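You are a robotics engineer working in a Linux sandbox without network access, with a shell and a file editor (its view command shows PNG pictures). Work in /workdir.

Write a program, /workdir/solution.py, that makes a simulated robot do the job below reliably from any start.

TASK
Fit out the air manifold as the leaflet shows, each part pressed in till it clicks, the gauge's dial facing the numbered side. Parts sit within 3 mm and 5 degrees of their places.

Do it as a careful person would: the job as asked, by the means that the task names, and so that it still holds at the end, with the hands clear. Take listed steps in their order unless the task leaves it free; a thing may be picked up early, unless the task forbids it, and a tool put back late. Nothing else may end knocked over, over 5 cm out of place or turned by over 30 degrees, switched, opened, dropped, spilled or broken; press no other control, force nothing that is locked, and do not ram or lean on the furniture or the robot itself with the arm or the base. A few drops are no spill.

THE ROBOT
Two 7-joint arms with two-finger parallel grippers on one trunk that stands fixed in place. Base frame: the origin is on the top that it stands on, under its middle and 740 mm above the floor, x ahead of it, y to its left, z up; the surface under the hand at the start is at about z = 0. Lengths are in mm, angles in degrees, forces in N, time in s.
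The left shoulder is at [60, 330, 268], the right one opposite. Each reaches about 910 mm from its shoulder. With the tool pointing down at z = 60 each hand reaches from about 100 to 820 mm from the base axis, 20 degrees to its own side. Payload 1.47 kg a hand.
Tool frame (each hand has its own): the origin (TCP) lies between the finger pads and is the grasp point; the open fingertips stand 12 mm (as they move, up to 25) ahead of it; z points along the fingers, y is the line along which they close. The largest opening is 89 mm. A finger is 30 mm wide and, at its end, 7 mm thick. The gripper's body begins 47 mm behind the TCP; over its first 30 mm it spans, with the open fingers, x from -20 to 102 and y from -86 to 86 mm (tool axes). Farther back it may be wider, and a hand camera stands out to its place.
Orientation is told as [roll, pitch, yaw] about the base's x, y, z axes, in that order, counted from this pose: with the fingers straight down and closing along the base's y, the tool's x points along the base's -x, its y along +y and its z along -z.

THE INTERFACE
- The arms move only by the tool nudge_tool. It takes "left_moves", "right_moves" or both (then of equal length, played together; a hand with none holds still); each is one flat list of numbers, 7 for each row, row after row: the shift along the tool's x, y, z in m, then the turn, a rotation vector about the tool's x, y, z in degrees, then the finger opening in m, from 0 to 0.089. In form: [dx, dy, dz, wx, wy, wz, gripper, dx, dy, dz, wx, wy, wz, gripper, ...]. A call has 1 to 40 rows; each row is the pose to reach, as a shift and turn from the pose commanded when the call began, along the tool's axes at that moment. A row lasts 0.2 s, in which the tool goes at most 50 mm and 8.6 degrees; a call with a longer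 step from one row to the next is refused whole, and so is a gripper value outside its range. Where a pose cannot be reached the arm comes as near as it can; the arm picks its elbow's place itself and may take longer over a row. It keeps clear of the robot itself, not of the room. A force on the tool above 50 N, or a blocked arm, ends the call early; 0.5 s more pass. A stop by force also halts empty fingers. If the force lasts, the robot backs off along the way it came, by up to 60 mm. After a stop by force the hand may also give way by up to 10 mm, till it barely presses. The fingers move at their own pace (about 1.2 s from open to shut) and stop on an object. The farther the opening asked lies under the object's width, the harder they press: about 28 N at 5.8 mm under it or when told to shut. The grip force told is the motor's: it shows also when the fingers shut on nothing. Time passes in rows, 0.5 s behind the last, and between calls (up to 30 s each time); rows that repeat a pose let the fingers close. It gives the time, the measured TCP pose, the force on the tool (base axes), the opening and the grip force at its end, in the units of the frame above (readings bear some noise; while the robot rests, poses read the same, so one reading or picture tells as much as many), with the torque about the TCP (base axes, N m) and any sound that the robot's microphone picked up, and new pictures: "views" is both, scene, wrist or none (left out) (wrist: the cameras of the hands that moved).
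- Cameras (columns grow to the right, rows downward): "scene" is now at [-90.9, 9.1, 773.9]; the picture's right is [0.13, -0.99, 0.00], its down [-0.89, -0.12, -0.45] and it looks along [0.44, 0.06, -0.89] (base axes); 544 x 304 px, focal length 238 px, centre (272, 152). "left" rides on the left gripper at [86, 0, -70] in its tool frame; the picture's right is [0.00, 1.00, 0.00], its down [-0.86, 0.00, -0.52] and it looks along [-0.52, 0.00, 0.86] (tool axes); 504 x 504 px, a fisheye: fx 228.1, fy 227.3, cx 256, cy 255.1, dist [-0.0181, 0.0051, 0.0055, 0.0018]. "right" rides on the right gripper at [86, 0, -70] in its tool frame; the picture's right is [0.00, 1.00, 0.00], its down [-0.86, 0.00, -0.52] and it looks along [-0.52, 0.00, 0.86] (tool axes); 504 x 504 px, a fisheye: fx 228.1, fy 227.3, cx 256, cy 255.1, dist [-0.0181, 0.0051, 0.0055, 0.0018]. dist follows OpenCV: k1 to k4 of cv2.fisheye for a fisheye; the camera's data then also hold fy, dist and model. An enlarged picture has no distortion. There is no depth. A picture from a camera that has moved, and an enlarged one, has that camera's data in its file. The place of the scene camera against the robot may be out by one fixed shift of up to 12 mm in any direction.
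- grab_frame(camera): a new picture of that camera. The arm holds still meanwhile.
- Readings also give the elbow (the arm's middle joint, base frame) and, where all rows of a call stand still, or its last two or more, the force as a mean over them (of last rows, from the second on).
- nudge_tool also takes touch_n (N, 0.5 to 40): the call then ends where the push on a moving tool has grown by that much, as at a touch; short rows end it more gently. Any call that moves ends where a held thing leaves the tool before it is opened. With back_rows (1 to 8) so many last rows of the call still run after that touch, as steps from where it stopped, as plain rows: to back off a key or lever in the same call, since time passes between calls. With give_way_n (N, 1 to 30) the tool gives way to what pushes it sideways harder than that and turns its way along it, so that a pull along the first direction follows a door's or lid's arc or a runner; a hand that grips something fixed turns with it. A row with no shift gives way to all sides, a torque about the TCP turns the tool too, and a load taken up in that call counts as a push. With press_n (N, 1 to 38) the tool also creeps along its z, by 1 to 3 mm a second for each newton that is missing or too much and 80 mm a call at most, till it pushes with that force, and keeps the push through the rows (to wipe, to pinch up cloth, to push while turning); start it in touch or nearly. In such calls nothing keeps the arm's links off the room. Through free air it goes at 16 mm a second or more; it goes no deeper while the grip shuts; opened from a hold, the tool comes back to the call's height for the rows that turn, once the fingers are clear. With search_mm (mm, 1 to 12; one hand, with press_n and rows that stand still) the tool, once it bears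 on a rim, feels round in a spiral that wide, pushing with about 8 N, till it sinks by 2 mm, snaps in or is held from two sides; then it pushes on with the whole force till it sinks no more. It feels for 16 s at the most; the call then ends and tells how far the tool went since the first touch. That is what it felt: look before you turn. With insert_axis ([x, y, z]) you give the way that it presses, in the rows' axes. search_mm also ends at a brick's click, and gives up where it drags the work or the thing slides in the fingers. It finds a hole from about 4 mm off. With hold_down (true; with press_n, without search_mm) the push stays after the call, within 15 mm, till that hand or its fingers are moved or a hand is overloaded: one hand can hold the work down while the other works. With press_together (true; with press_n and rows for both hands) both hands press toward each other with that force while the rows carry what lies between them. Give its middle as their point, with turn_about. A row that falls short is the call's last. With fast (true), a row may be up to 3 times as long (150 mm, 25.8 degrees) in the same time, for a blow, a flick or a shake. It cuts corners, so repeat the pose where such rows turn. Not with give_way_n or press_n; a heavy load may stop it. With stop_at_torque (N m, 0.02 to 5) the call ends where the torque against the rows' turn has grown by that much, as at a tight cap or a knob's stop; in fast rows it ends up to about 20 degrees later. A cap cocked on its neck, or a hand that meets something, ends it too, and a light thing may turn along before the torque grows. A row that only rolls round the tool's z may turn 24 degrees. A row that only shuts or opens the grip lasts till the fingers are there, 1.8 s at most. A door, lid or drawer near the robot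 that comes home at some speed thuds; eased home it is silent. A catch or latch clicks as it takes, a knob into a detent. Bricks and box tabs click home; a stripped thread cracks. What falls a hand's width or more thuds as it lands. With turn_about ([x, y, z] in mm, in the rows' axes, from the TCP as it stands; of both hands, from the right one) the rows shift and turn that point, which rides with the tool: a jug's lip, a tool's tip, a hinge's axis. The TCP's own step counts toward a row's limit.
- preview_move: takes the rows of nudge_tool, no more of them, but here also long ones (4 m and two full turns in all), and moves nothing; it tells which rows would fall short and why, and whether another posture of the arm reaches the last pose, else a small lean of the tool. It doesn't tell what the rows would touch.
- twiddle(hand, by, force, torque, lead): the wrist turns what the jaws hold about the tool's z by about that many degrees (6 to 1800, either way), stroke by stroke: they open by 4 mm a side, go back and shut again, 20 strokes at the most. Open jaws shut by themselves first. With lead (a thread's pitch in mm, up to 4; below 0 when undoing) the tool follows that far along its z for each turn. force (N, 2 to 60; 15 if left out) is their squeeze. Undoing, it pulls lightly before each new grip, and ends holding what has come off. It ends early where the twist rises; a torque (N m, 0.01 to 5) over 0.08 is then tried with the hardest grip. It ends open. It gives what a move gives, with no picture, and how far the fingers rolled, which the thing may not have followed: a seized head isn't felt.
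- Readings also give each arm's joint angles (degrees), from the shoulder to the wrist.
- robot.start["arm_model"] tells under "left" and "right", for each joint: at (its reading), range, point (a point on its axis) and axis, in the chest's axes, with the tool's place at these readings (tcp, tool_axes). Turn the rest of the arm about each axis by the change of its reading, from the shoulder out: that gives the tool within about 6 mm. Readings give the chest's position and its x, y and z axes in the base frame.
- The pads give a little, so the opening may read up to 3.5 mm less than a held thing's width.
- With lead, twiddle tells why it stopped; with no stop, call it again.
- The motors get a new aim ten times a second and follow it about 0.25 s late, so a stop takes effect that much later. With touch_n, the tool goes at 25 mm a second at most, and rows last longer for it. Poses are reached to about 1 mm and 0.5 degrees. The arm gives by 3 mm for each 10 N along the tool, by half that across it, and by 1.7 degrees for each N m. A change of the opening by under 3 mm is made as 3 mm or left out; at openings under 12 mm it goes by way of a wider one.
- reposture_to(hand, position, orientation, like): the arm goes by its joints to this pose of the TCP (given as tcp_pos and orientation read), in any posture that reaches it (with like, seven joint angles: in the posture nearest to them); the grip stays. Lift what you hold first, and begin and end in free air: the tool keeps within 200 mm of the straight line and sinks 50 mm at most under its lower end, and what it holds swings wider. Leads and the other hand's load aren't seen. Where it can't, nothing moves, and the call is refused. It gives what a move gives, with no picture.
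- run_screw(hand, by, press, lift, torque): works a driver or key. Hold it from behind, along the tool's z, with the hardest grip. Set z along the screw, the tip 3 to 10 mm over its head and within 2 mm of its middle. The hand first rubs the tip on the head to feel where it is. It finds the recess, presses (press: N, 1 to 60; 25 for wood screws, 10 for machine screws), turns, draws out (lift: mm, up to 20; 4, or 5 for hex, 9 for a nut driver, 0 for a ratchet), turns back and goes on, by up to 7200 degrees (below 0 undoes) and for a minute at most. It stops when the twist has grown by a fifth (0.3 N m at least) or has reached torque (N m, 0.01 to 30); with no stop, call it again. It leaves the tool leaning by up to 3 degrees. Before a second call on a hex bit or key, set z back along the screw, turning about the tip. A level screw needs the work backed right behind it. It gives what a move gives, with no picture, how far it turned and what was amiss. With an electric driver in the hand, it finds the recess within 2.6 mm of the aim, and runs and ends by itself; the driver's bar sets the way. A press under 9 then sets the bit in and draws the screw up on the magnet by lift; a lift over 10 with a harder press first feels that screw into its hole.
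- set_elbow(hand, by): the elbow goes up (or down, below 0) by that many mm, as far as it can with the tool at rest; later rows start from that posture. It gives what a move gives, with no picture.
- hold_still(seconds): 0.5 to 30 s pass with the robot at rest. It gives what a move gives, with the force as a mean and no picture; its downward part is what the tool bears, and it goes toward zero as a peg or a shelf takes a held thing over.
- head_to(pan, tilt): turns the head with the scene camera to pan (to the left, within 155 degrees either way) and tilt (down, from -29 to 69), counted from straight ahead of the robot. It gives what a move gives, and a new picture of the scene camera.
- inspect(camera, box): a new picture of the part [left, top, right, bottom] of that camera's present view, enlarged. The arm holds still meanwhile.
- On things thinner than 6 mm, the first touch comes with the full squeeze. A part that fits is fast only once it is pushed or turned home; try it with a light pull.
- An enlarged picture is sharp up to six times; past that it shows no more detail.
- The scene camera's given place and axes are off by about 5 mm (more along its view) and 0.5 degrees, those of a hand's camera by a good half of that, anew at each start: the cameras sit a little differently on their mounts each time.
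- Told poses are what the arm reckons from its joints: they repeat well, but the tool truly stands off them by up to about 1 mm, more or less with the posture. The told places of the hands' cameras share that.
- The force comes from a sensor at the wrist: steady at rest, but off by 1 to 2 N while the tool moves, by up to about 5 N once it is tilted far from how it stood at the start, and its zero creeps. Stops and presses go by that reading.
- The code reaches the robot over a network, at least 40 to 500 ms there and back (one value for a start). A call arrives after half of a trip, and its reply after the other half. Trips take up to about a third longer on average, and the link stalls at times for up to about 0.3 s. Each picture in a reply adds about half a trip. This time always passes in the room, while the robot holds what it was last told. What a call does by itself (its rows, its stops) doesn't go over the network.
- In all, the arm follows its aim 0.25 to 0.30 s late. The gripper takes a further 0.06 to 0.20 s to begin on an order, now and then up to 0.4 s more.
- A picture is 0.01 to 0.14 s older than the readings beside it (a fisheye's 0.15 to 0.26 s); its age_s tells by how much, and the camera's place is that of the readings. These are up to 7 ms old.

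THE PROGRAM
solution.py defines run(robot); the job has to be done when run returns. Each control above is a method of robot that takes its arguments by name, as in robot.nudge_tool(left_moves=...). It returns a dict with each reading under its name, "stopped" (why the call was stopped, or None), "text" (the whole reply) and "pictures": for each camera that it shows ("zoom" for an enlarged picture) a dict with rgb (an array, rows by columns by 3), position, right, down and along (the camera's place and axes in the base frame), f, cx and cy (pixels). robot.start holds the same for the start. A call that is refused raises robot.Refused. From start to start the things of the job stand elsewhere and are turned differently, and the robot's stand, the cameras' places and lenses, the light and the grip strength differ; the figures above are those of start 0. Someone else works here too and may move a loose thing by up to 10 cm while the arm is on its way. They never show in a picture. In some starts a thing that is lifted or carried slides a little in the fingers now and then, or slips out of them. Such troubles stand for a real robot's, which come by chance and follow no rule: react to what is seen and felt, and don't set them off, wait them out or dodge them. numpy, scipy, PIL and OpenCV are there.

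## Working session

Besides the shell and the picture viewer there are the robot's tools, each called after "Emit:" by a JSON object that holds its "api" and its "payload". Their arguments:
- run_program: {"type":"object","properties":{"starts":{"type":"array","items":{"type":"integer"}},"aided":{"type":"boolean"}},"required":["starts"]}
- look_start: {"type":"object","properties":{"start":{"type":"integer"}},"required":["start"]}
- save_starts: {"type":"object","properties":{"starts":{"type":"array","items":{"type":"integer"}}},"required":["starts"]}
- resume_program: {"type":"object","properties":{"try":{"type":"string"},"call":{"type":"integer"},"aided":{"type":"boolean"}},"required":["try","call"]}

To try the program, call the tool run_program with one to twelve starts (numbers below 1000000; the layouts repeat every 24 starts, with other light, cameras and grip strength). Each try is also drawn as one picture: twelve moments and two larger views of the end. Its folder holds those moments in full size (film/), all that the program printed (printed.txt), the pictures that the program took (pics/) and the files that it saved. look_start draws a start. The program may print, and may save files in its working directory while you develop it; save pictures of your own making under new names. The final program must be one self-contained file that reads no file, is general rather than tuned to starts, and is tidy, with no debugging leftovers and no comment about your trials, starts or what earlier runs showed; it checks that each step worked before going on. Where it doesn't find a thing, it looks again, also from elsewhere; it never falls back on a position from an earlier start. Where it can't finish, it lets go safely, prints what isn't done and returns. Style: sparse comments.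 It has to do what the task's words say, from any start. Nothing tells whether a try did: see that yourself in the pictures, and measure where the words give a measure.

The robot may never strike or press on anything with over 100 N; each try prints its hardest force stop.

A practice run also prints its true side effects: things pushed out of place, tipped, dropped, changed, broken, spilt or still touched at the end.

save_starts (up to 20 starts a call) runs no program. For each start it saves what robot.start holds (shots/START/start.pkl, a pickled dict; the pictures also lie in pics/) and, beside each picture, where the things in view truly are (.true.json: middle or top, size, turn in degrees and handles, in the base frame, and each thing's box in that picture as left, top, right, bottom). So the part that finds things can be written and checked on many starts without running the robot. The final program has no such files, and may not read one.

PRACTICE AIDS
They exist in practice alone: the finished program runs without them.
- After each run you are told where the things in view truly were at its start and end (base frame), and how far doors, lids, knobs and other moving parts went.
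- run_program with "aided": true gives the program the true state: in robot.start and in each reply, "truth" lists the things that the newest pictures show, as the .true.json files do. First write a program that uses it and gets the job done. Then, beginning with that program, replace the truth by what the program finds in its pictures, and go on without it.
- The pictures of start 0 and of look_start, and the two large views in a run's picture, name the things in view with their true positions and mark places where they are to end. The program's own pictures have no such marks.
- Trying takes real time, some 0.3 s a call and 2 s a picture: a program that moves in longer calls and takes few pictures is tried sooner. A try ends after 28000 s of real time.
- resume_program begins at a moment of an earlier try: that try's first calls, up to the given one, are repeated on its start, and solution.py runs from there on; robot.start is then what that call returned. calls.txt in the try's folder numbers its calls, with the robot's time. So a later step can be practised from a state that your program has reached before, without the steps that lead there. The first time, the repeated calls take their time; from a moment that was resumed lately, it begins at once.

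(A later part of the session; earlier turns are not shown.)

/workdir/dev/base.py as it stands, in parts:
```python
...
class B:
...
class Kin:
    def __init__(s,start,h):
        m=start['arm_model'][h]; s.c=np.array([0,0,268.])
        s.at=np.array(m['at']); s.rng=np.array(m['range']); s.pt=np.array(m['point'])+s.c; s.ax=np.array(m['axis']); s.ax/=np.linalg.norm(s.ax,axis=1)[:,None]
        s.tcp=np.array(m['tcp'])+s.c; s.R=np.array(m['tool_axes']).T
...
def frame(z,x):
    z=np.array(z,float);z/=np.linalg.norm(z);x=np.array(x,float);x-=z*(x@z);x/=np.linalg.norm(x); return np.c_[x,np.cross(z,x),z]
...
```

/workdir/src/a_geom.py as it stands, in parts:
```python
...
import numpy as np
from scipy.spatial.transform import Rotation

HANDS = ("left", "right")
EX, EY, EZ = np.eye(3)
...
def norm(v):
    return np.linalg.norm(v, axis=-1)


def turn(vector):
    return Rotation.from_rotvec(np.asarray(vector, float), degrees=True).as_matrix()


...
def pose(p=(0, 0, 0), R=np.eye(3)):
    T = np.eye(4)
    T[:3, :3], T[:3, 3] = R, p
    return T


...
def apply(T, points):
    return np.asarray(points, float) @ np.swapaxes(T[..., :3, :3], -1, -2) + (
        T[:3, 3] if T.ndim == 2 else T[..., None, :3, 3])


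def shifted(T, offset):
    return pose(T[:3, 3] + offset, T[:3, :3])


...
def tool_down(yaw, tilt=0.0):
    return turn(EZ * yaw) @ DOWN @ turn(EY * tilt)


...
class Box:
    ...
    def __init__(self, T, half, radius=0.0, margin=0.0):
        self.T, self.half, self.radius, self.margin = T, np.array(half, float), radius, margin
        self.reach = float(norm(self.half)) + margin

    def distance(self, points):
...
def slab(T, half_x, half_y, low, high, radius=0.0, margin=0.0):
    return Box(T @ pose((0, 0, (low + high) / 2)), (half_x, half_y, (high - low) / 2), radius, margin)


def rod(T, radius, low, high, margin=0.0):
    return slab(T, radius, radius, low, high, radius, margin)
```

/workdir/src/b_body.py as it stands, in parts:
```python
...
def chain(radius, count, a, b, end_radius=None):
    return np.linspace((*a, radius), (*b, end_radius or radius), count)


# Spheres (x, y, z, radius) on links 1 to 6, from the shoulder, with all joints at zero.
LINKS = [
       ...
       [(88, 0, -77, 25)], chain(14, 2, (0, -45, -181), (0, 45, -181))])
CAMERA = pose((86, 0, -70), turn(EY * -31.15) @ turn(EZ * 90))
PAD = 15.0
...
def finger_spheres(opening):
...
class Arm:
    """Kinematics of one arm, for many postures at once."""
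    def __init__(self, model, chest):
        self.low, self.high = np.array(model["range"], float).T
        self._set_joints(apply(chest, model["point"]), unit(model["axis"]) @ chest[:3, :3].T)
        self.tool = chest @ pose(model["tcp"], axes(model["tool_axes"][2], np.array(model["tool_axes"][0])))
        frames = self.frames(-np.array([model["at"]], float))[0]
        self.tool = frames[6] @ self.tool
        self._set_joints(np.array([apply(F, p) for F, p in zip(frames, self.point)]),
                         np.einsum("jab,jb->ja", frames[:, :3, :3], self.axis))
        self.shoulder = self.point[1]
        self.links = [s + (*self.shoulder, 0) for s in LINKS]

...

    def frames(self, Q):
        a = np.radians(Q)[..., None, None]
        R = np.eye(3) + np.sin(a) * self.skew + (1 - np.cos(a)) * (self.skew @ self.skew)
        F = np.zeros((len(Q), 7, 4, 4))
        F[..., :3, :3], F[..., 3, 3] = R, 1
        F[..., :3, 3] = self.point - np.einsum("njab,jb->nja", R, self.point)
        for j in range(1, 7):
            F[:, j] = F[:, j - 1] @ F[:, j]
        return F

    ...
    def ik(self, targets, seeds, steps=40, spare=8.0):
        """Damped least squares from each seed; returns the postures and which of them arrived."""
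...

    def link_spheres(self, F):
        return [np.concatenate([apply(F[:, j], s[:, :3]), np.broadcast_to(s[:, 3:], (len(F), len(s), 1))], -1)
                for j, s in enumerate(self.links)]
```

View /tmp/a.png

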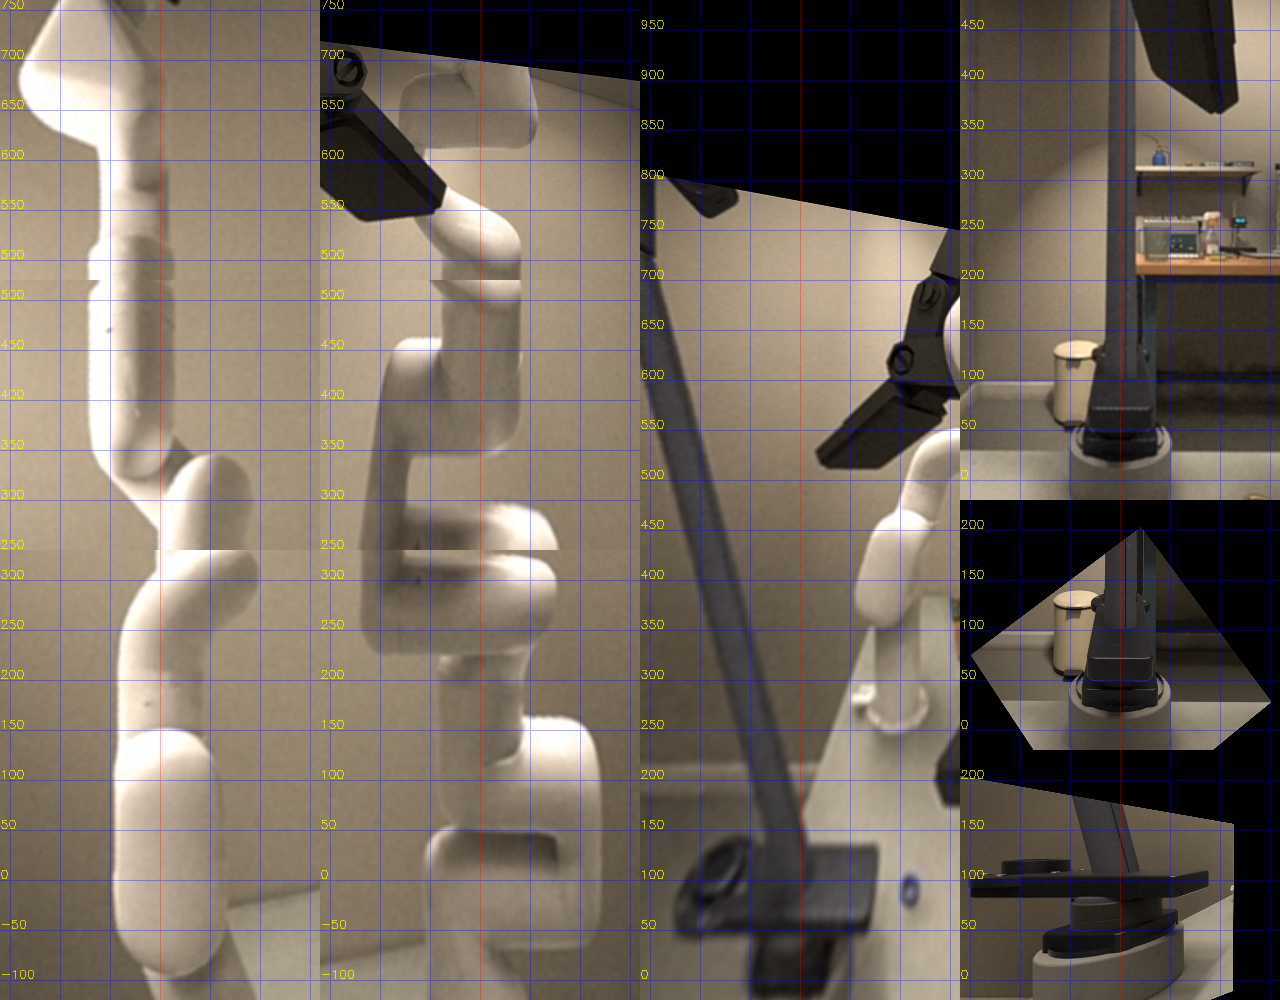

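```bash
cd /workdir; python3 - <<'E'
s=open('src/b_body.py').read()
a=s.index("# Spheres (x, y, z");b=s.index("CAMERA =")
s=s[:a]+'''# Spheres (x, y, z, radius) on links 1 to 6 of the right arm, from its shoulder, all joints at zero.
LINKS = [
    np.vstack([chain(48, 2, (0, 0, -80), (0, 0, -40)), chain(50, 3, (0, -8, 0), (0, 50, 0))]),
    np.vstack([chain(50, 4, (0, 78, -5), (0, 78, 105)), chain(47, 2, (0, 40, 105), (0, 0, 105)),
               chain(43, 2, (0, 0, 145), (0, 0, 185))]),
    np.vstack([chain(44, 3, (0, 0, 220), (52, 0, 293)), chain(44, 2, (52, 32, 293), (52, -40, 293))]),
    np.vstack([chain(45, 4, (52, -78, 293), (-25, -78, 405)), chain(45, 2, (-25, -40, 405), (-25, 0, 405)),
               chain(41, 1, (-25, 0, 450), (-25, 0, 450))]),
    np.vstack([chain(41, 2, (-25, 0, 485), (-25, 0, 520)), chain(34, 3, (-25, -35, 560), (-25, -50, 630))]),
    np.vstack([chain(40, 2, (-25, -42, 635), (-25, 18, 635)), chain(42, 2, (-63, 0, 635), (-101, 0, 630)),
               chain(40, 2, (-101, 0, 670), (-101, 0, 710))]),
]
# Spheres on the gripper's body and camera, in the tool frame.
PALM = np.vstack(
    [chain(r, 3, (0, r - 52, z), (0, 52 - r, z)) for r, z in ((29, -73), (33, -100), (37, -128))]
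    + [chain(12, 4, (x, -38, -56), (x, 38, -56)) for x in (-14, 14)]
    + [chain(20, 2, (-42, 0, -88), (-42, 0, -102)), chain(9, 4, (42, 0, -110), (72, 0, -86)),
       [(86, 0, -74, 25)], chain(13, 2, (0, -42, -163), (0, 42, -163))])
'''+s[b:]
s=s.replace("self.links = [s + (*self.shoulder, 0) for s in LINKS]","self.links = [s * (1, self.axis[0, 2].round(), 1, 1) + (*self.shoulder, 0) for s in LINKS]\n        self._sample_postures()")
s=s.replace('''    def frames(self, Q):''','''    def _sample_postures(self):
        Q = np.random.default_rng(0).uniform((-170, -95, -110, 15, -165, -70, 0), (170, 105, 110, 176, 165, 170, 0),
                                             (120000, 7))
        T = np.concatenate([self.frames(q)[:, 6] @ self.tool for q in np.split(Q, 40)])
        useful = (T[:, 0, 3] > -80) & (T[:, 2, 3] > -40) & (T[:, 2, 3] < 560)
        self.known, self.known_poses = Q[useful], T[useful]
        self.tree = cKDTree(self._key(self.known_poses))

    @staticmethod
    def _key(T):
        return np.hstack([T[:, :3, 3] - 120 * T[:, :3, 2], 130 * T[:, :3, 2]])

    def seeds(self, targets, count):
        """For each target the nearest sampled postures, their last joint turned to suit."""
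        index = self.tree.query(self._key(targets), count)[1].reshape(len(targets), count)
        Q, R, x = self.known[index], self.known_poses[index, :3, :3], targets[:, None, :3, 0]
        roll = np.degrees(np.arctan2((x * R[..., 1]).sum(-1), (x * R[..., 0]).sum(-1)))
        Q[..., 6] = np.clip(roll * np.sign(self.axis[6] @ self.tool[:3, 2]), -160, 160)
        return Q

    def frames(self, Q):''')
a=s.index("    def link_spheres")
s=s[:a]+'''    def link_spheres(self, F):
        return [carried(F[:, j], s) for j, s in enumerate(self.links)]


'''
s=s.replace("# Spheres (x, y, z, radius) on links",'''def carried(T, spheres):
    return np.concatenate([apply(T, spheres[:, :3]), np.broadcast_to(spheres[:, 3:], (len(T), len(spheres), 1))], -1)


def sphere_gap(A, B):
    centres = (A[..., :3] ** 2).sum(-1)[..., None] + (B[..., :3] ** 2).sum(-1)[:, None] \\
        - 2 * A[..., :3] @ B[..., :3].transpose(0, 2, 1)
    return (np.sqrt(np.maximum(centres, 0)) - A[..., 3:] - B[:, None, :, 3]).min((1, 2))


# Spheres (x, y, z, radius) on links''')
s+='''def trunk_boxes(arms):
    lean = pose((-10, 0, 110), turn(EY * -13.4))
    boxes = [rod(pose(), 51, 0, 90), slab(pose((-28, 0, 0)), 100, 36, 88, 112, 8), slab(lean, 27, 19, -10, 640),
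             slab(pose((-115, 0, 0)), 60, 55, 720, 820)]
    for arm in arms.values():
        foot = pose((*arm.shoulder[:2], 0))
        boxes += [rod(foot, 47, 0, 200), rod(foot, 64, 0, 12), slab(shifted(foot, -70 * EX), 30, 28, 0, 65)]
    return boxes


'''
open('src/b_body.py','w').write(s)
s=open('src/a_geom.py').read()
s=s.replace("from scipy.spatial.transform","from scipy.spatial import cKDTree\nfrom scipy.spatial.transform")
s=s.replace("        self.reach = float(norm(self.half)) + margin\n","        extent = np.abs(T[:3, :3]) @ self.half + margin\n        self.low, self.high = T[:3, 3] - extent, T[:3, 3] + extent\n")
s+='''def box_gap(spheres, boxes, far=30.0):
    """The least distance, up to `far`, from each set of spheres to the table and the boxes."""
    flat = spheres.reshape(-1, 4)
    low, high = flat[:, :3] - flat[:, 3:] - far, flat[:, :3] + flat[:, 3:] + far
    lowest, highest = low.min(0), high.max(0)
    gap = np.minimum(flat[:, 2] - flat[:, 3], far)
    for box in boxes:
        if (box.high > lowest).all() and (box.low < highest).all():
            near = np.flatnonzero(low[:, 2] < box.high[2])
            near = near[(low[near, :2] < box.high[:2]).all(1) & (high[near] > box.low).all(1)]
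            gap[near] = np.minimum(gap[near], box.distance(flat[near, :3]) - flat[near, 3])
    return gap.reshape(spheres.shape[:-1]).min(-1)


'''
open('src/a_geom.py','w').write(s)
E
cat > /tmp/t.py <<'E'
import pickle,json,time
for f in 'a_geom b_body'.split(): exec(open(f'/workdir/src/{f}.py').read())
np.set_printoptions(precision=0,suppress=True,linewidth=200)
d=pickle.load(open('/workdir/shots/0/start.pkl','rb'))
t=time.time();arms={h:Arm(d['arm_model'][h],pose((0,0,268))) for h in HANDS};print(time.time()-t,len(arms['left'].known))
TB=trunk_boxes(arms)
def clear(h,Q,g):
    A=arms[h];F=A.frames(Q);L=A.link_spheres(F);T=F[:,6]@A.tool
    fs=finger_spheres(g); G=carried(T,np.vstack([PALM,fs[fs[:,3]>3]]))
    far=np.concatenate(L[4:]+[G],1)
    return np.minimum.reduce([box_gap(np.concatenate(L[2:]+[G],1)+(0,0,0,0),TB)+0,sphere_gap(far,np.concatenate(L[:3],1)),sphere_gap(G[:,:-2],np.concatenate([L[3],L[4][:,:3]],1))])
out=[]
for s in range(12):
  for th in json.load(open(f'/workdir/shots/{s}/pics/000_scene.true.json'))['things']:
    c=np.array(th['centre'])
    if 'block' in th['name'] or 'leaflet' in th['name']: continue
    if min(norm(c[:2]-(60,330)),norm(c[:2]-(60,-330)))>170 and norm(c[:2])>150: continue
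    res=[]
    for h in HANDS:
      for tilt in (0,15,30,45):
        T=np.array([pose(np.array([c[0],c[1],14+15*np.sin(np.radians(tilt))])-24*tool_down(y,tt)[:,2],tool_down(y,tt)) for y in range(0,360,15) for tt in {tilt,-tilt}])
        S=arms[h].seeds(T,8); Q,ok=arms[h].ik(np.repeat(T,8,0),S.reshape(-1,7))
        if ok.any():
            g=clear(h,Q[ok],34); res.append(f'{int(g.max()):4d}')
            i=np.argsort(-g)[:1]; out.append((s,th['name'],h,tilt,Q[ok][i[0]],g[i[0]]))
        else: res.append('   -')
      res.append('|')
    print(s,th['name'][:14].ljust(14),c[:2],th['tilt'],*res)
print(time.time()-t)
E
python3 /tmp/t.py
```

```text
0.432142972946167 43618
0 large brass ca [ 62. 116.] 0   15   16   16   16 |   15   16   16   16 |
0 blue release c [103. -56.] 0    2   16   16   16 |    2   16   16   16 |
0 small brass ca [186. 288.] 0   15   16   16   16 |   15   16   16   16 |
0 orange release [120. 207.] 0   15   16   16   16 |   15   16   16   16 |
1 blue release c [164. 328.] 0    9   16   16   16 |   10   16   16   16 |
1 large brass ca [113. 417.] 0    8   16   16   16 |    -   -1    7   16 |
1 blue release c [134. 243.] 0   15   16   16   16 |   15   16   16   16 |
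2 blue release c [ 79. 117.] 0   15   16   16   16 |   15   16   16   16 |
2 small brass ca [116. 262.] 0    -   10   16   16 |   -5   10   16   16 |
2 push-in hose t [122. -55.] 96   14   16   16   16 |   14   16   16   16 |
2 yellow blankin [ 152. -192.] 83   15   16   16   16 |   15   16   16   16 |
2 sintered bronz [179. 269.] 90   15   16   16   16 |   15   16   16   16 |
3 small brass ca [ 61. 248.] 0    -    7   16   16 |  -11    7   16   16 |
3 large brass ca [222. 360.] 0   15   16   16   16 |   15   16   16   16 |
3 push-in hose t [ 108. -171.] 96   15   16   16   16 |   15   16   16   16 |
3 yellow blankin [106. -20.] 83   -5   14   16   16 |   -5   14   16   16 |
3 sintered bronz [160. 235.] 90   15   16   16   16 |   15   16   16   16 |
4 blue release c [88.  0.] 0  -12    5   16   16 |  -12    5   16   16 |
4 small brass ca [ 45. 138.] 0   15   16   16   16 |   15   16   16   16 |
4 push-in hose t [102.  64.] 96    3   16   16   16 |    3   16   16   16 |
4 yellow blankin [ 103. -211.] 83   15   16   16   16 |   15   16   16   16 |
5 large brass ca [ 13. 144.] 0   15   16   16   16 |   15   16   16   16 |
5 push-in hose t [ 88. 105.] 96   15   16   16   16 |   15   16   16   16 |
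5 push-in hose t [ 90. -66.] 96    1   16   16   16 |    1   16   16   16 |
5 yellow blankin [  78. -196.] 83   15   16   16   16 |   15   16   16   16 |
6 blue release c [113. -35.] 0   -1   16   16   16 |   -1   16   16   16 |
6 orange release [164. 267.] 0   15   16   16   16 |   15   16   16   16 |
6 push-in hose t [ 74. 193.] 96   15   16   16   16 |   15   16   16   16 |
6 sintered bronz [ 60. 478.] 90   15   16   16   16 |    -    -    3    5 |
7 large brass ca [158. 244.] 0   15   16   16   16 |   15   16   16   16 |
7 small brass ca [ 92. 114.] 0   15   16   16   16 |   15   16   16   16 |
7 large brass ca [ 96. 207.] 0   15   16   16   16 |   15   16   16   16 |
7 yellow blankin [141. -18.] 83   15   16   16   16 |   15   16   16   16 |
8 blue release c [124. -69.] 0   15   16   16   16 |   15   16   16   16 |
8 large brass ca [ 86. 162.] 0   15   16   16   16 |   15   16   16   16 |
8 orange release [117.  73.] 0   15   16   16   16 |   15   16   16   16 |
8 push-in hose t [ 143. -240.] 96   15   16   16   16 |   15   16   16   16 |
8 sintered bronz [148. 252.] 90   15   16   16   16 |   15   16   16   16 |
9 small brass ca [108.  52.] 0    1   16   16   16 |    1   16   16   16 |
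9 orange release [149. 235.] 0   15   16   16   16 |   15   16   16   16 |
9 push-in hose t [ 99. -55.] 96   -1   16   16   16 |   -1   16   16   16 |
10 large brass ca [121. 255.] 0    -   16   16   16 |    2   16   16   16 |
10 blue release c [105.  57.] 0    4   16   16   16 |    4   16   16   16 |
10 black pressure [  36. -116.] 90   15   16   16   16 |   15   16   16   16 |
11 blue release c [ 72. 429.] 0    -   16   16   16 |    -  -16  -15  -13 |
11 orange release [131. 410.] 0   13   16   16   16 |    -   10   16   16 |
11 yellow blankin [166. 198.] 83   15   16   16   16 |   15   16   16   16 |
11 black pressure [ 96. 191.] 90   15   16   16   16 |   15   16   16   16 |
20.29996633529663
```

```bash
cd /workdir; ls; ls src dev runs shots; cat src/a_geom.py; cat src/b_body.py
```

```text
dev
mont.py
pics
runs
shots
solution.py
src
start0
dev:
base.py
last.sh
x.sh

runs:
002_start0
003_start0
004_start0
005_start0
006_start0
007_start0
007_start4
007_start8
008_start0
009_start0
010_start0
011_start0

shots:
0
1
10
11
2
3
4
5
6
7
8
9

src:
a_geom.py
b_body.py
"""Fits out the air manifold as its leaflet shows: cartridges, collets, plugs, then the gauge."""
import heapq
from collections import namedtuple

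import cv2
import numpy as np
from scipy.spatial import cKDTree
from scipy.spatial.transform import Rotation

HANDS = ("left", "right")
EX, EY, EZ = np.eye(3)
DOWN = np.diag([-1.0, 1.0, -1.0])


class Trouble(Exception):
    """A step did not work; the caller looks again or gives up."""


# ---------------------------------------------------------------- geometry

def unit(v):
    v = np.asarray(v, float)
    return v / (np.linalg.norm(v, axis=-1, keepdims=True) + 1e-12)


def norm(v):
    return np.linalg.norm(v, axis=-1)


def turn(vector):
    return Rotation.from_rotvec(np.asarray(vector, float), degrees=True).as_matrix()


def turn_vector(R):
    return Rotation.from_matrix(R).as_rotvec(degrees=True)


def angle(a, b):
    return np.degrees(np.arccos(np.clip(np.sum(unit(a) * unit(b), -1), -1, 1)))


def pose(p=(0, 0, 0), R=np.eye(3)):
    T = np.eye(4)
    T[:3, :3], T[:3, 3] = R, p
    return T


def inverse(T):
    return pose(-T[:3, :3].T @ T[:3, 3], T[:3, :3].T)


def apply(T, points):
    return np.asarray(points, float) @ np.swapaxes(T[..., :3, :3], -1, -2) + (
        T[:3, 3] if T.ndim == 2 else T[..., None, :3, 3])


def shifted(T, offset):
    return pose(T[:3, 3] + offset, T[:3, :3])


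def axes(z, x):
    z = unit(z)
    x = unit(x - z * np.dot(x, z))
    return np.column_stack([x, np.cross(z, x), z])


def heading(degrees):
    a = np.radians(degrees)
    return np.stack([np.cos(a), np.sin(a), np.zeros_like(a)], -1)


def yaw_of(v):
    return float(np.degrees(np.arctan2(v[1], v[0])))


def tool_down(yaw, tilt=0.0):
    return turn(EZ * yaw) @ DOWN @ turn(EY * tilt)


def other(hand):
    return HANDS[hand == "left"]


class Box:
    """A box whose edges along its own z are rounded, so that it also serves as a cylinder."""

    def __init__(self, T, half, radius=0.0, margin=0.0):
        self.T, self.half, self.radius, self.margin = T, np.array(half, float), radius, margin
        extent = np.abs(T[:3, :3]) @ self.half + margin
        self.low, self.high = T[:3, 3] - extent, T[:3, 3] + extent

    def distance(self, points):
        d = np.abs((points - self.T[:3, 3]) @ self.T[:3, :3]) - self.half
        x, y = d[..., 0] + self.radius, d[..., 1] + self.radius
        side = np.hypot(np.maximum(x, 0), np.maximum(y, 0)) + np.minimum(np.maximum(x, y), 0) - self.radius
        z = d[..., 2]
        outside = np.hypot(np.maximum(side, 0), np.maximum(z, 0))
        return outside + np.minimum(np.maximum(side, z), 0) - self.margin


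def slab(T, half_x, half_y, low, high, radius=0.0, margin=0.0):
    return Box(T @ pose((0, 0, (low + high) / 2)), (half_x, half_y, (high - low) / 2), radius, margin)


def rod(T, radius, low, high, margin=0.0):
    return slab(T, radius, radius, low, high, radius, margin)


def box_gap(spheres, boxes, far=30.0):
    """The least distance, up to `far`, from each set of spheres to the table and the boxes."""
    flat = spheres.reshape(-1, 4)
    low, high = flat[:, :3] - flat[:, 3:] - far, flat[:, :3] + flat[:, 3:] + far
    lowest, highest = low.min(0), high.max(0)
    gap = np.minimum(flat[:, 2] - flat[:, 3], far)
    for box in boxes:
        if (box.high > lowest).all() and (box.low < highest).all():
            near = np.flatnonzero(low[:, 2] < box.high[2])
            near = near[(low[near, :2] < box.high[:2]).all(1) & (high[near] > box.low).all(1)]
            gap[near] = np.minimum(gap[near], box.distance(flat[near, :3]) - flat[near, 3])
    return gap.reshape(spheres.shape[:-1]).min(-1)


# ---------------------------------------------------------------- the robot's body

def chain(radius, count, a, b, end_radius=None):
    return np.linspace((*a, radius), (*b, end_radius or radius), count)


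def carried(T, spheres):
    return np.concatenate([apply(T, spheres[:, :3]), np.broadcast_to(spheres[:, 3:], (len(T), len(spheres), 1))], -1)


def sphere_gap(A, B):
    centres = (A[..., :3] ** 2).sum(-1)[..., None] + (B[..., :3] ** 2).sum(-1)[:, None] \
        - 2 * A[..., :3] @ B[..., :3].transpose(0, 2, 1)
    return (np.sqrt(np.maximum(centres, 0)) - A[..., 3:] - B[:, None, :, 3]).min((1, 2))


# Spheres (x, y, z, radius) on links 1 to 6 of the right arm, from its shoulder, all joints at zero.
LINKS = [
    np.vstack([chain(48, 2, (0, 0, -80), (0, 0, -40)), chain(50, 3, (0, -8, 0), (0, 50, 0))]),
    np.vstack([chain(50, 4, (0, 78, -5), (0, 78, 105)), chain(47, 2, (0, 40, 105), (0, 0, 105)),
               chain(43, 2, (0, 0, 145), (0, 0, 185))]),
    np.vstack([chain(44, 3, (0, 0, 220), (52, 0, 293)), chain(44, 2, (52, 32, 293), (52, -40, 293))]),
    np.vstack([chain(45, 4, (52, -78, 293), (-25, -78, 405)), chain(45, 2, (-25, -40, 405), (-25, 0, 405)),
               chain(41, 1, (-25, 0, 450), (-25, 0, 450))]),
    np.vstack([chain(41, 2, (-25, 0, 485), (-25, 0, 520)), chain(34, 3, (-25, -35, 560), (-25, -50, 630))]),
    np.vstack([chain(40, 2, (-25, -42, 635), (-25, 18, 635)), chain(42, 2, (-63, 0, 635), (-101, 0, 630)),
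               chain(40, 2, (-101, 0, 670), (-101, 0, 710))]),
]
# Spheres on the gripper's body and camera, in the tool frame.
PALM = np.vstack(
    [chain(r, 3, (0, r - 52, z), (0, 52 - r, z)) for r, z in ((29, -73), (33, -100), (37, -128))]
    + [chain(12, 4, (x, -38, -56), (x, 38, -56)) for x in (-14, 14)]
    + [chain(20, 2, (-42, 0, -88), (-42, 0, -102)), chain(9, 4, (42, 0, -110), (72, 0, -86)),
       [(86, 0, -74, 25)], chain(13, 2, (0, -42, -163), (0, 42, -163))])
CAMERA = pose((86, 0, -70), turn(EY * -31.15) @ turn(EZ * 90))
PAD = 15.0


def tip_depth(opening):
    """How far the fingertips stand ahead of the TCP: the linkage swings on a 55 mm arm."""
    return np.sqrt(55.0 ** 2 - (opening / 2 - 9) ** 2) - 30.2


def finger_spheres(opening):
    y, z = opening / 2, tip_depth(opening)
    one = np.vstack(
        [chain(0.5, 7, (-13.5, y + dy, z - 0.5), (13.5, y + dy, z - 0.5)) for dy in (0.5, 6.5)]
        + [chain(3.5, 5, (-11.5, y + 3.5, z - dz), (11.5, y + 3.5, z - dz)) for dz in (5, 13, 23, 35)]
        + [chain(6, 3, (0, y + 6, z - 14), (0, y + 7, z - 36)),
           chain(14, 3, (0, y + 10, z - 50), (0, y + 29, z - 76))])
    return np.vstack([one, one * (1, -1, 1, 1)])


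class Arm:
    """Kinematics of one arm, for many postures at once."""

    def __init__(self, model, chest):
        self.low, self.high = np.array(model["range"], float).T
        self._set_joints(apply(chest, model["point"]), unit(model["axis"]) @ chest[:3, :3].T)
        self.tool = chest @ pose(model["tcp"], axes(model["tool_axes"][2], np.array(model["tool_axes"][0])))
        frames = self.frames(-np.array([model["at"]], float))[0]
        self.tool = frames[6] @ self.tool
        self._set_joints(np.array([apply(F, p) for F, p in zip(frames, self.point)]),
                         np.einsum("jab,jb->ja", frames[:, :3, :3], self.axis))
        self.shoulder = self.point[1]
        self.links = [s * (1, self.axis[0, 2].round(), 1, 1) + (*self.shoulder, 0) for s in LINKS]
        self._sample_postures()

    def _set_joints(self, point, axis):
        self.point, self.axis = point, axis
        self.skew = np.cross(np.eye(3), axis[:, None, :])

    def _sample_postures(self):
        Q = np.random.default_rng(0).uniform((-170, -95, -110, 15, -165, -70, 0), (170, 105, 110, 176, 165, 170, 0),
                                             (120000, 7))
        T = np.concatenate([self.frames(q)[:, 6] @ self.tool for q in np.split(Q, 40)])
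        useful = (T[:, 0, 3] > -80) & (T[:, 2, 3] > -40) & (T[:, 2, 3] < 560)
        self.known, self.known_poses = Q[useful], T[useful]
        self.tree = cKDTree(self._key(self.known_poses))

    @staticmethod
    def _key(T):
        return np.hstack([T[:, :3, 3] - 120 * T[:, :3, 2], 130 * T[:, :3, 2]])

    def seeds(self, targets, count):
        """For each target the nearest sampled postures, their last joint turned to suit."""
        index = self.tree.query(self._key(targets), count)[1].reshape(len(targets), count)
        Q, R, x = self.known[index], self.known_poses[index, :3, :3], targets[:, None, :3, 0]
        roll = np.degrees(np.arctan2((x * R[..., 1]).sum(-1), (x * R[..., 0]).sum(-1)))
        Q[..., 6] = np.clip(roll * np.sign(self.axis[6] @ self.tool[:3, 2]), -160, 160)
        return Q

    def frames(self, Q):
        a = np.radians(Q)[..., None, None]
        R = np.eye(3) + np.sin(a) * self.skew + (1 - np.cos(a)) * (self.skew @ self.skew)
        F = np.zeros((len(Q), 7, 4, 4))
        F[..., :3, :3], F[..., 3, 3] = R, 1
        F[..., :3, 3] = self.point - np.einsum("njab,jb->nja", R, self.point)
        for j in range(1, 7):
            F[:, j] = F[:, j - 1] @ F[:, j]
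        return F

    def fk(self, q):
        return self.frames(np.array([q], float))[0, 6] @ self.tool

    def ik(self, targets, seeds, steps=40, spare=8.0):
        """Damped least squares from each seed; returns the postures and which of them arrived."""
        Q = np.array(seeds, float)
        targets = np.broadcast_to(targets, (len(Q), 4, 4))
        active = np.arange(len(Q))
        low, high = self.low + spare, self.high - spare
        for _ in range(steps):
            F = self.frames(Q[active])
            T, goal = F[:, 6] @ self.tool, targets[active]
            twist = Rotation.from_matrix(goal[:, :3, :3] @ T[:, :3, :3].transpose(0, 2, 1)).as_rotvec()
            error = np.hstack([goal[:, :3, 3] - T[:, :3, 3], 200 * twist])
            busy = norm(error) > 0.2
            active, F, T, error = active[busy], F[busy], T[busy], error[busy]
            if not len(active):
                break
            axis = np.einsum("njab,jb->nja", F[..., :3, :3], self.axis)
            point = np.einsum("njab,jb->nja", F[..., :3, :3], self.point) + F[..., :3, 3]
            J = np.concatenate([np.cross(axis, T[:, None, :3, 3] - point), 200 * axis], -1)
            push = np.einsum("njk,nk->nj", J, error)
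            J[((Q[active] <= low) & (push < 0)) | ((Q[active] >= high) & (push > 0))] = 0
            H = J.transpose(0, 2, 1) @ J + 100 * np.eye(6)
            step = np.degrees(J @ np.linalg.solve(H, error[..., None]))[..., 0]
            step *= np.minimum(1, 25 / (np.abs(step).max(1, keepdims=True) + 1e-9))
            Q[active] = np.clip(Q[active] + step, low, high)
        arrived = np.ones(len(Q), bool)
        arrived[active] = False
        return Q, arrived

    def link_spheres(self, F):
        return [carried(F[:, j], s) for j, s in enumerate(self.links)]


def trunk_boxes(arms):
    lean = pose((-10, 0, 110), turn(EY * -13.4))
    boxes = [rod(pose(), 51, 0, 90), slab(pose((-28, 0, 0)), 100, 36, 88, 112, 8), slab(lean, 27, 19, -10, 640),
             slab(pose((-115, 0, 0)), 60, 55, 720, 820)]
    for arm in arms.values():
        foot = pose((*arm.shoulder[:2], 0))
        boxes += [rod(foot, 47, 0, 200), rod(foot, 64, 0, 12), slab(shifted(foot, -70 * EX), 30, 28, 0, 65)]
    return boxes
```

```bash
cd /workdir; cat dev/base.py; cat dev/x.sh dev/last.sh; cat mont.py
```

```text
import numpy as np, cv2, pickle
from scipy.spatial.transform import Rotation as Rot
np.set_printoptions(precision=2,suppress=True,linewidth=200)
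R0=np.diag([-1.,1.,-1.])
def rpy(r,p,y): return Rot.from_euler('xyz',[r,p,y],degrees=True).as_matrix()@R0
def to_rpy(R): return Rot.from_matrix(R@R0.T).as_euler('xyz',degrees=True)
def rv(v): return Rot.from_rotvec(np.array(v,float),degrees=True).as_matrix()
def down(yaw,tilt=0): return rpy(0,0,yaw)@rv([0,tilt,0])
def log(*a): print(*a,file=LOG,flush=True)
class B:
    def __init__(s,robot):
        global LOG; LOG=open('log.txt','w')
        s.r=robot; s.st=dict(robot.start); s.g={h:s.st[h+'_grip_width'] for h in('left','right')}; s.pics=[]
    def call(s,n,**k):
        r=getattr(s.r,n)(**k); s.st.update({a:b for a,b in r.items()}); return r
    def pose(s,h): return np.array(s.st[h+'_tcp_pos']),rpy(*s.st[h+'_orientation'])
    def rows(s,h,p,R,g=None,v=40,w=8,hold=1):
        p0,Ra=s.pose(h)
        if g is None: g=s.g[h]
        d=Ra.T@(np.array(p,float)-p0); a=Rot.from_matrix(Ra.T@R).as_rotvec(degrees=True)
        n=int(max(1,np.ceil(np.linalg.norm(d)/v),np.ceil(np.linalg.norm(a)/w)))
        out=[]
        for i in list(range(1,n+1))+[n]*hold: out+=list(d*i/n/1000)+list(a*i/n)+[min(g,89)/1000]
        return [float(x) for x in out]
    def go(s,h,p,R=None,g=None,v=40,w=8,hold=1,show=True,**k):
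        if R is None: R=s.pose(h)[1]
        r=s.call('nudge_tool',**{h+'_moves':s.rows(h,p,R,g,v,w,hold)},**k)
        if g is not None: s.g[h]=g
        if show: s.show(h,r,p,R)
        return r
    def show(s,h,r,p=None,R=None):
        q,Q=s.pose(h)
        std=('tcp_pos','orientation','force','moment','grip_width','gripper_force','joint angles','elbow','mean force')
        extra=[l[:150] for l in r['text'].split('\n') if not l.startswith(tuple(a+'_'+b+':' for a in('left','right') for b in std)+('time','chest','head pan','right joints','left joints','stopped in'))]
        print(h[0],q,s.st[h+'_orientation'],'F',s.st[h+'_force'],'w',s.st[h+'_grip_width'],(r['stopped'] or '')[28:70],*extra,file=LOG,flush=True)
    def press(s,h,n,rows=5,**k):
        t=s.st['time']
        r=s.call('nudge_tool',**{h+'_moves':[0,0,0,0,0,0,s.g[h]/1000]*rows},press_n=n,**k); print('press',n,k,round(s.st['time']-t,1),end=' ',file=LOG); s.show(h,r); return r
    def keep(s,r,tag=''):
        for c,p in r['pictures'].items():
            s.pics.append(dict(tag=tag,cam=c,pic=p,st={k:v for k,v in s.st.items() if k not in('pictures','text')}))
        return r
    def grab(s,c,tag=''): return s.keep(s.call('grab_frame',camera=c),tag)['pictures'][c]
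    def zoom(s,c,box,tag=''): return s.keep(s.call('inspect',camera=c,box=[int(round(b)) for b in box]),tag+'@'+c)['pictures']['zoom']
    def save(s): pickle.dump(s.pics,open('pics.pkl','wb'))
    def cam(s,h):
        p,R=s.pose(h); a=np.radians(31.15)
        C=R@np.array([[0,1,0],[-np.cos(a),0,-np.sin(a)],[-np.sin(a),0,np.cos(a)]]).T
        return dict(position=p+R@[86,0,-70],right=C[:,0],down=C[:,1],along=C[:,2],f=228.1,fy=227.3,cx=256,cy=255.1,dist=np.array([-0.0181,0.0051,0.0055,0.0018]),model='fisheye')
    def zoom_at(s,h,X,half=42,tag=''):
        u=proj(s.cam(h),X)[0]; u=np.clip(u,half,504-half)
        return s.zoom(h,[u[0]-half,u[1]-half,u[0]+half,u[1]+half],tag)
    def aim(s,h,X,dist,yaw,tilt=0,**k):
        R=down(yaw,tilt); a=np.radians(31.15)
        p=np.array(X,float)-R@(np.array([86,0,-70])+dist*np.array([-np.sin(a),0,np.cos(a)]))
        return s.go(h,p,R,**k)
def proj(c,X):
    X=np.atleast_2d(np.array(X,float))-c['position']
    x,y,z=X@c['right'],X@c['down'],X@c['along']
    if c.get('model')=='fisheye':
        r=np.hypot(x,y)+1e-9; t=np.arctan2(r,z); k=c['dist']
        d=t*(1+k[0]*t**2+k[1]*t**4+k[2]*t**6+k[3]*t**8)/r
        return np.c_[c['cx']+c['f']*x*d,c['cy']+c['fy']*y*d]
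    return np.c_[c['cx']+c['f']*x/z,c['cy']+c['f']*y/z]
def truth(robot,name): return [t for t in robot.start['truth'] if name in t['name']]
class Kin:
    def __init__(s,start,h):
        m=start['arm_model'][h]; s.c=np.array([0,0,268.])
        s.at=np.array(m['at']); s.rng=np.array(m['range']); s.pt=np.array(m['point'])+s.c; s.ax=np.array(m['axis']); s.ax/=np.linalg.norm(s.ax,axis=1)[:,None]
        s.tcp=np.array(m['tcp'])+s.c; s.R=np.array(m['tool_axes']).T
    def fk(s,q,full=False):
        R=np.eye(3);t=np.zeros(3);P=[];A=[]
        for i in range(7):
            p=R@s.pt[i]+t;a=R@s.ax[i];P.append(p);A.append(a)
            Q=rv(a*(q[i]-s.at[i]));R=Q@R;t=Q@(t-p)+p
        if full: return R@s.tcp+t,R@s.R,np.array(P),np.array(A)
        return R@s.tcp+t,R@s.R
    def ik(s,p,R,q,it=100):
        q=np.array(q,float)
        for _ in range(it):
            t,Q,P,A=s.fk(q,True)
            e=np.r_[p-t,200*Rot.from_matrix(R@Q.T).as_rotvec()]
            if np.linalg.norm(e)<.01: return q
            J=np.vstack([np.cross(A,t-P).T,200*A.T])
            dq=np.degrees(J.T@np.linalg.solve(J@J.T+25*np.eye(6),e)); dq*=min(1,15/np.abs(dq).max())
            q=np.clip(q+dq,s.rng[:,0]+2,s.rng[:,1]-2)
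def rays(c,uv):
    uv=np.atleast_2d(np.array(uv,float))
    x=(uv[:,0]-c['cx'])/c['f']; y=(uv[:,1]-c['cy'])/c.get('fy',c['f'])
    if c.get('model')=='fisheye':
        d=np.hypot(x,y)+1e-9;t=d.copy();k=c['dist']
        for _ in range(8): t=d/(1+k[0]*t**2+k[1]*t**4+k[2]*t**6+k[3]*t**8)
        v=np.c_[x/d*np.sin(t),y/d*np.sin(t),np.cos(t)]
    else: v=np.c_[x,y,np.ones(len(x))]
    return v@np.array([c['right'],c['down'],c['along']])
def onz(c,uv,z):
    d=rays(c,uv); return c['position']+d*((z-c['position'][2])/d[:,2])[:,None]
def circ(P):
    A=np.c_[2*P[:,:2],np.ones(len(P))]; s=np.linalg.lstsq(A,(P[:,:2]**2).sum(1),rcond=None)[0]
    r=np.sqrt(s[2]+s[0]**2+s[1]**2); return s[:2],r,np.std(np.linalg.norm(P[:,:2]-s[:2],axis=1))
def frame(z,x):
    z=np.array(z,float);z/=np.linalg.norm(z);x=np.array(x,float);x-=z*(x@z);x/=np.linalg.norm(x); return np.c_[x,np.cross(z,x),z]
def rp(b,h,p,R,like=None):
    k={} if like is None else dict(like=[float(x) for x in like])
    try: r=b.call('reposture_to',hand=h,position=[float(x) for x in p],orientation=[float(x) for x in to_rpy(R)],**k); log('rp',b.st[h+'_joint angles']); return True
    except b.r.Refused as e: log('refused',e)
#!/bin/bash
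cat /workdir/dev/base.py - > /workdir/solution.py
#!/bin/bash
cd /workdir; R=$(ls -d runs/*|tail -1); echo $R; cat $R/log.txt
F=$(ls $R/pics/*.png | grep -v 000_); [ -n "$F" ] && python3 mont.py /tmp/a.png ${1:-4} ${2:-0.6} 0 $F
import sys
from PIL import Image, ImageDraw
def mont(files,out,cols=3,scale=1.0,rot=0,label=True):
    ims=[Image.open(f).convert('RGB').rotate(rot) for f in files]
    w=max(i.width for i in ims);h=max(i.height for i in ims)
    w=int(w*scale);h=int(h*scale)
    rows=(len(ims)+cols-1)//cols
    M=Image.new('RGB',(w*cols,h*rows))
    for k,i in enumerate(ims):
        i=i.resize((int(i.width*scale),int(i.height*scale)),Image.LANCZOS)
        if label: ImageDraw.Draw(i).text((2,2),'/'.join(files[k].split('/')[-3:]).replace('pics/',''),fill=(255,255,0))
        M.paste(i,((k%cols)*w,(k//cols)*h))
    M.save(out)
if __name__=='__main__':
    mont(sys.argv[5:],sys.argv[1],int(sys.argv[2]),float(sys.argv[3]),int(sys.argv[4]))
```

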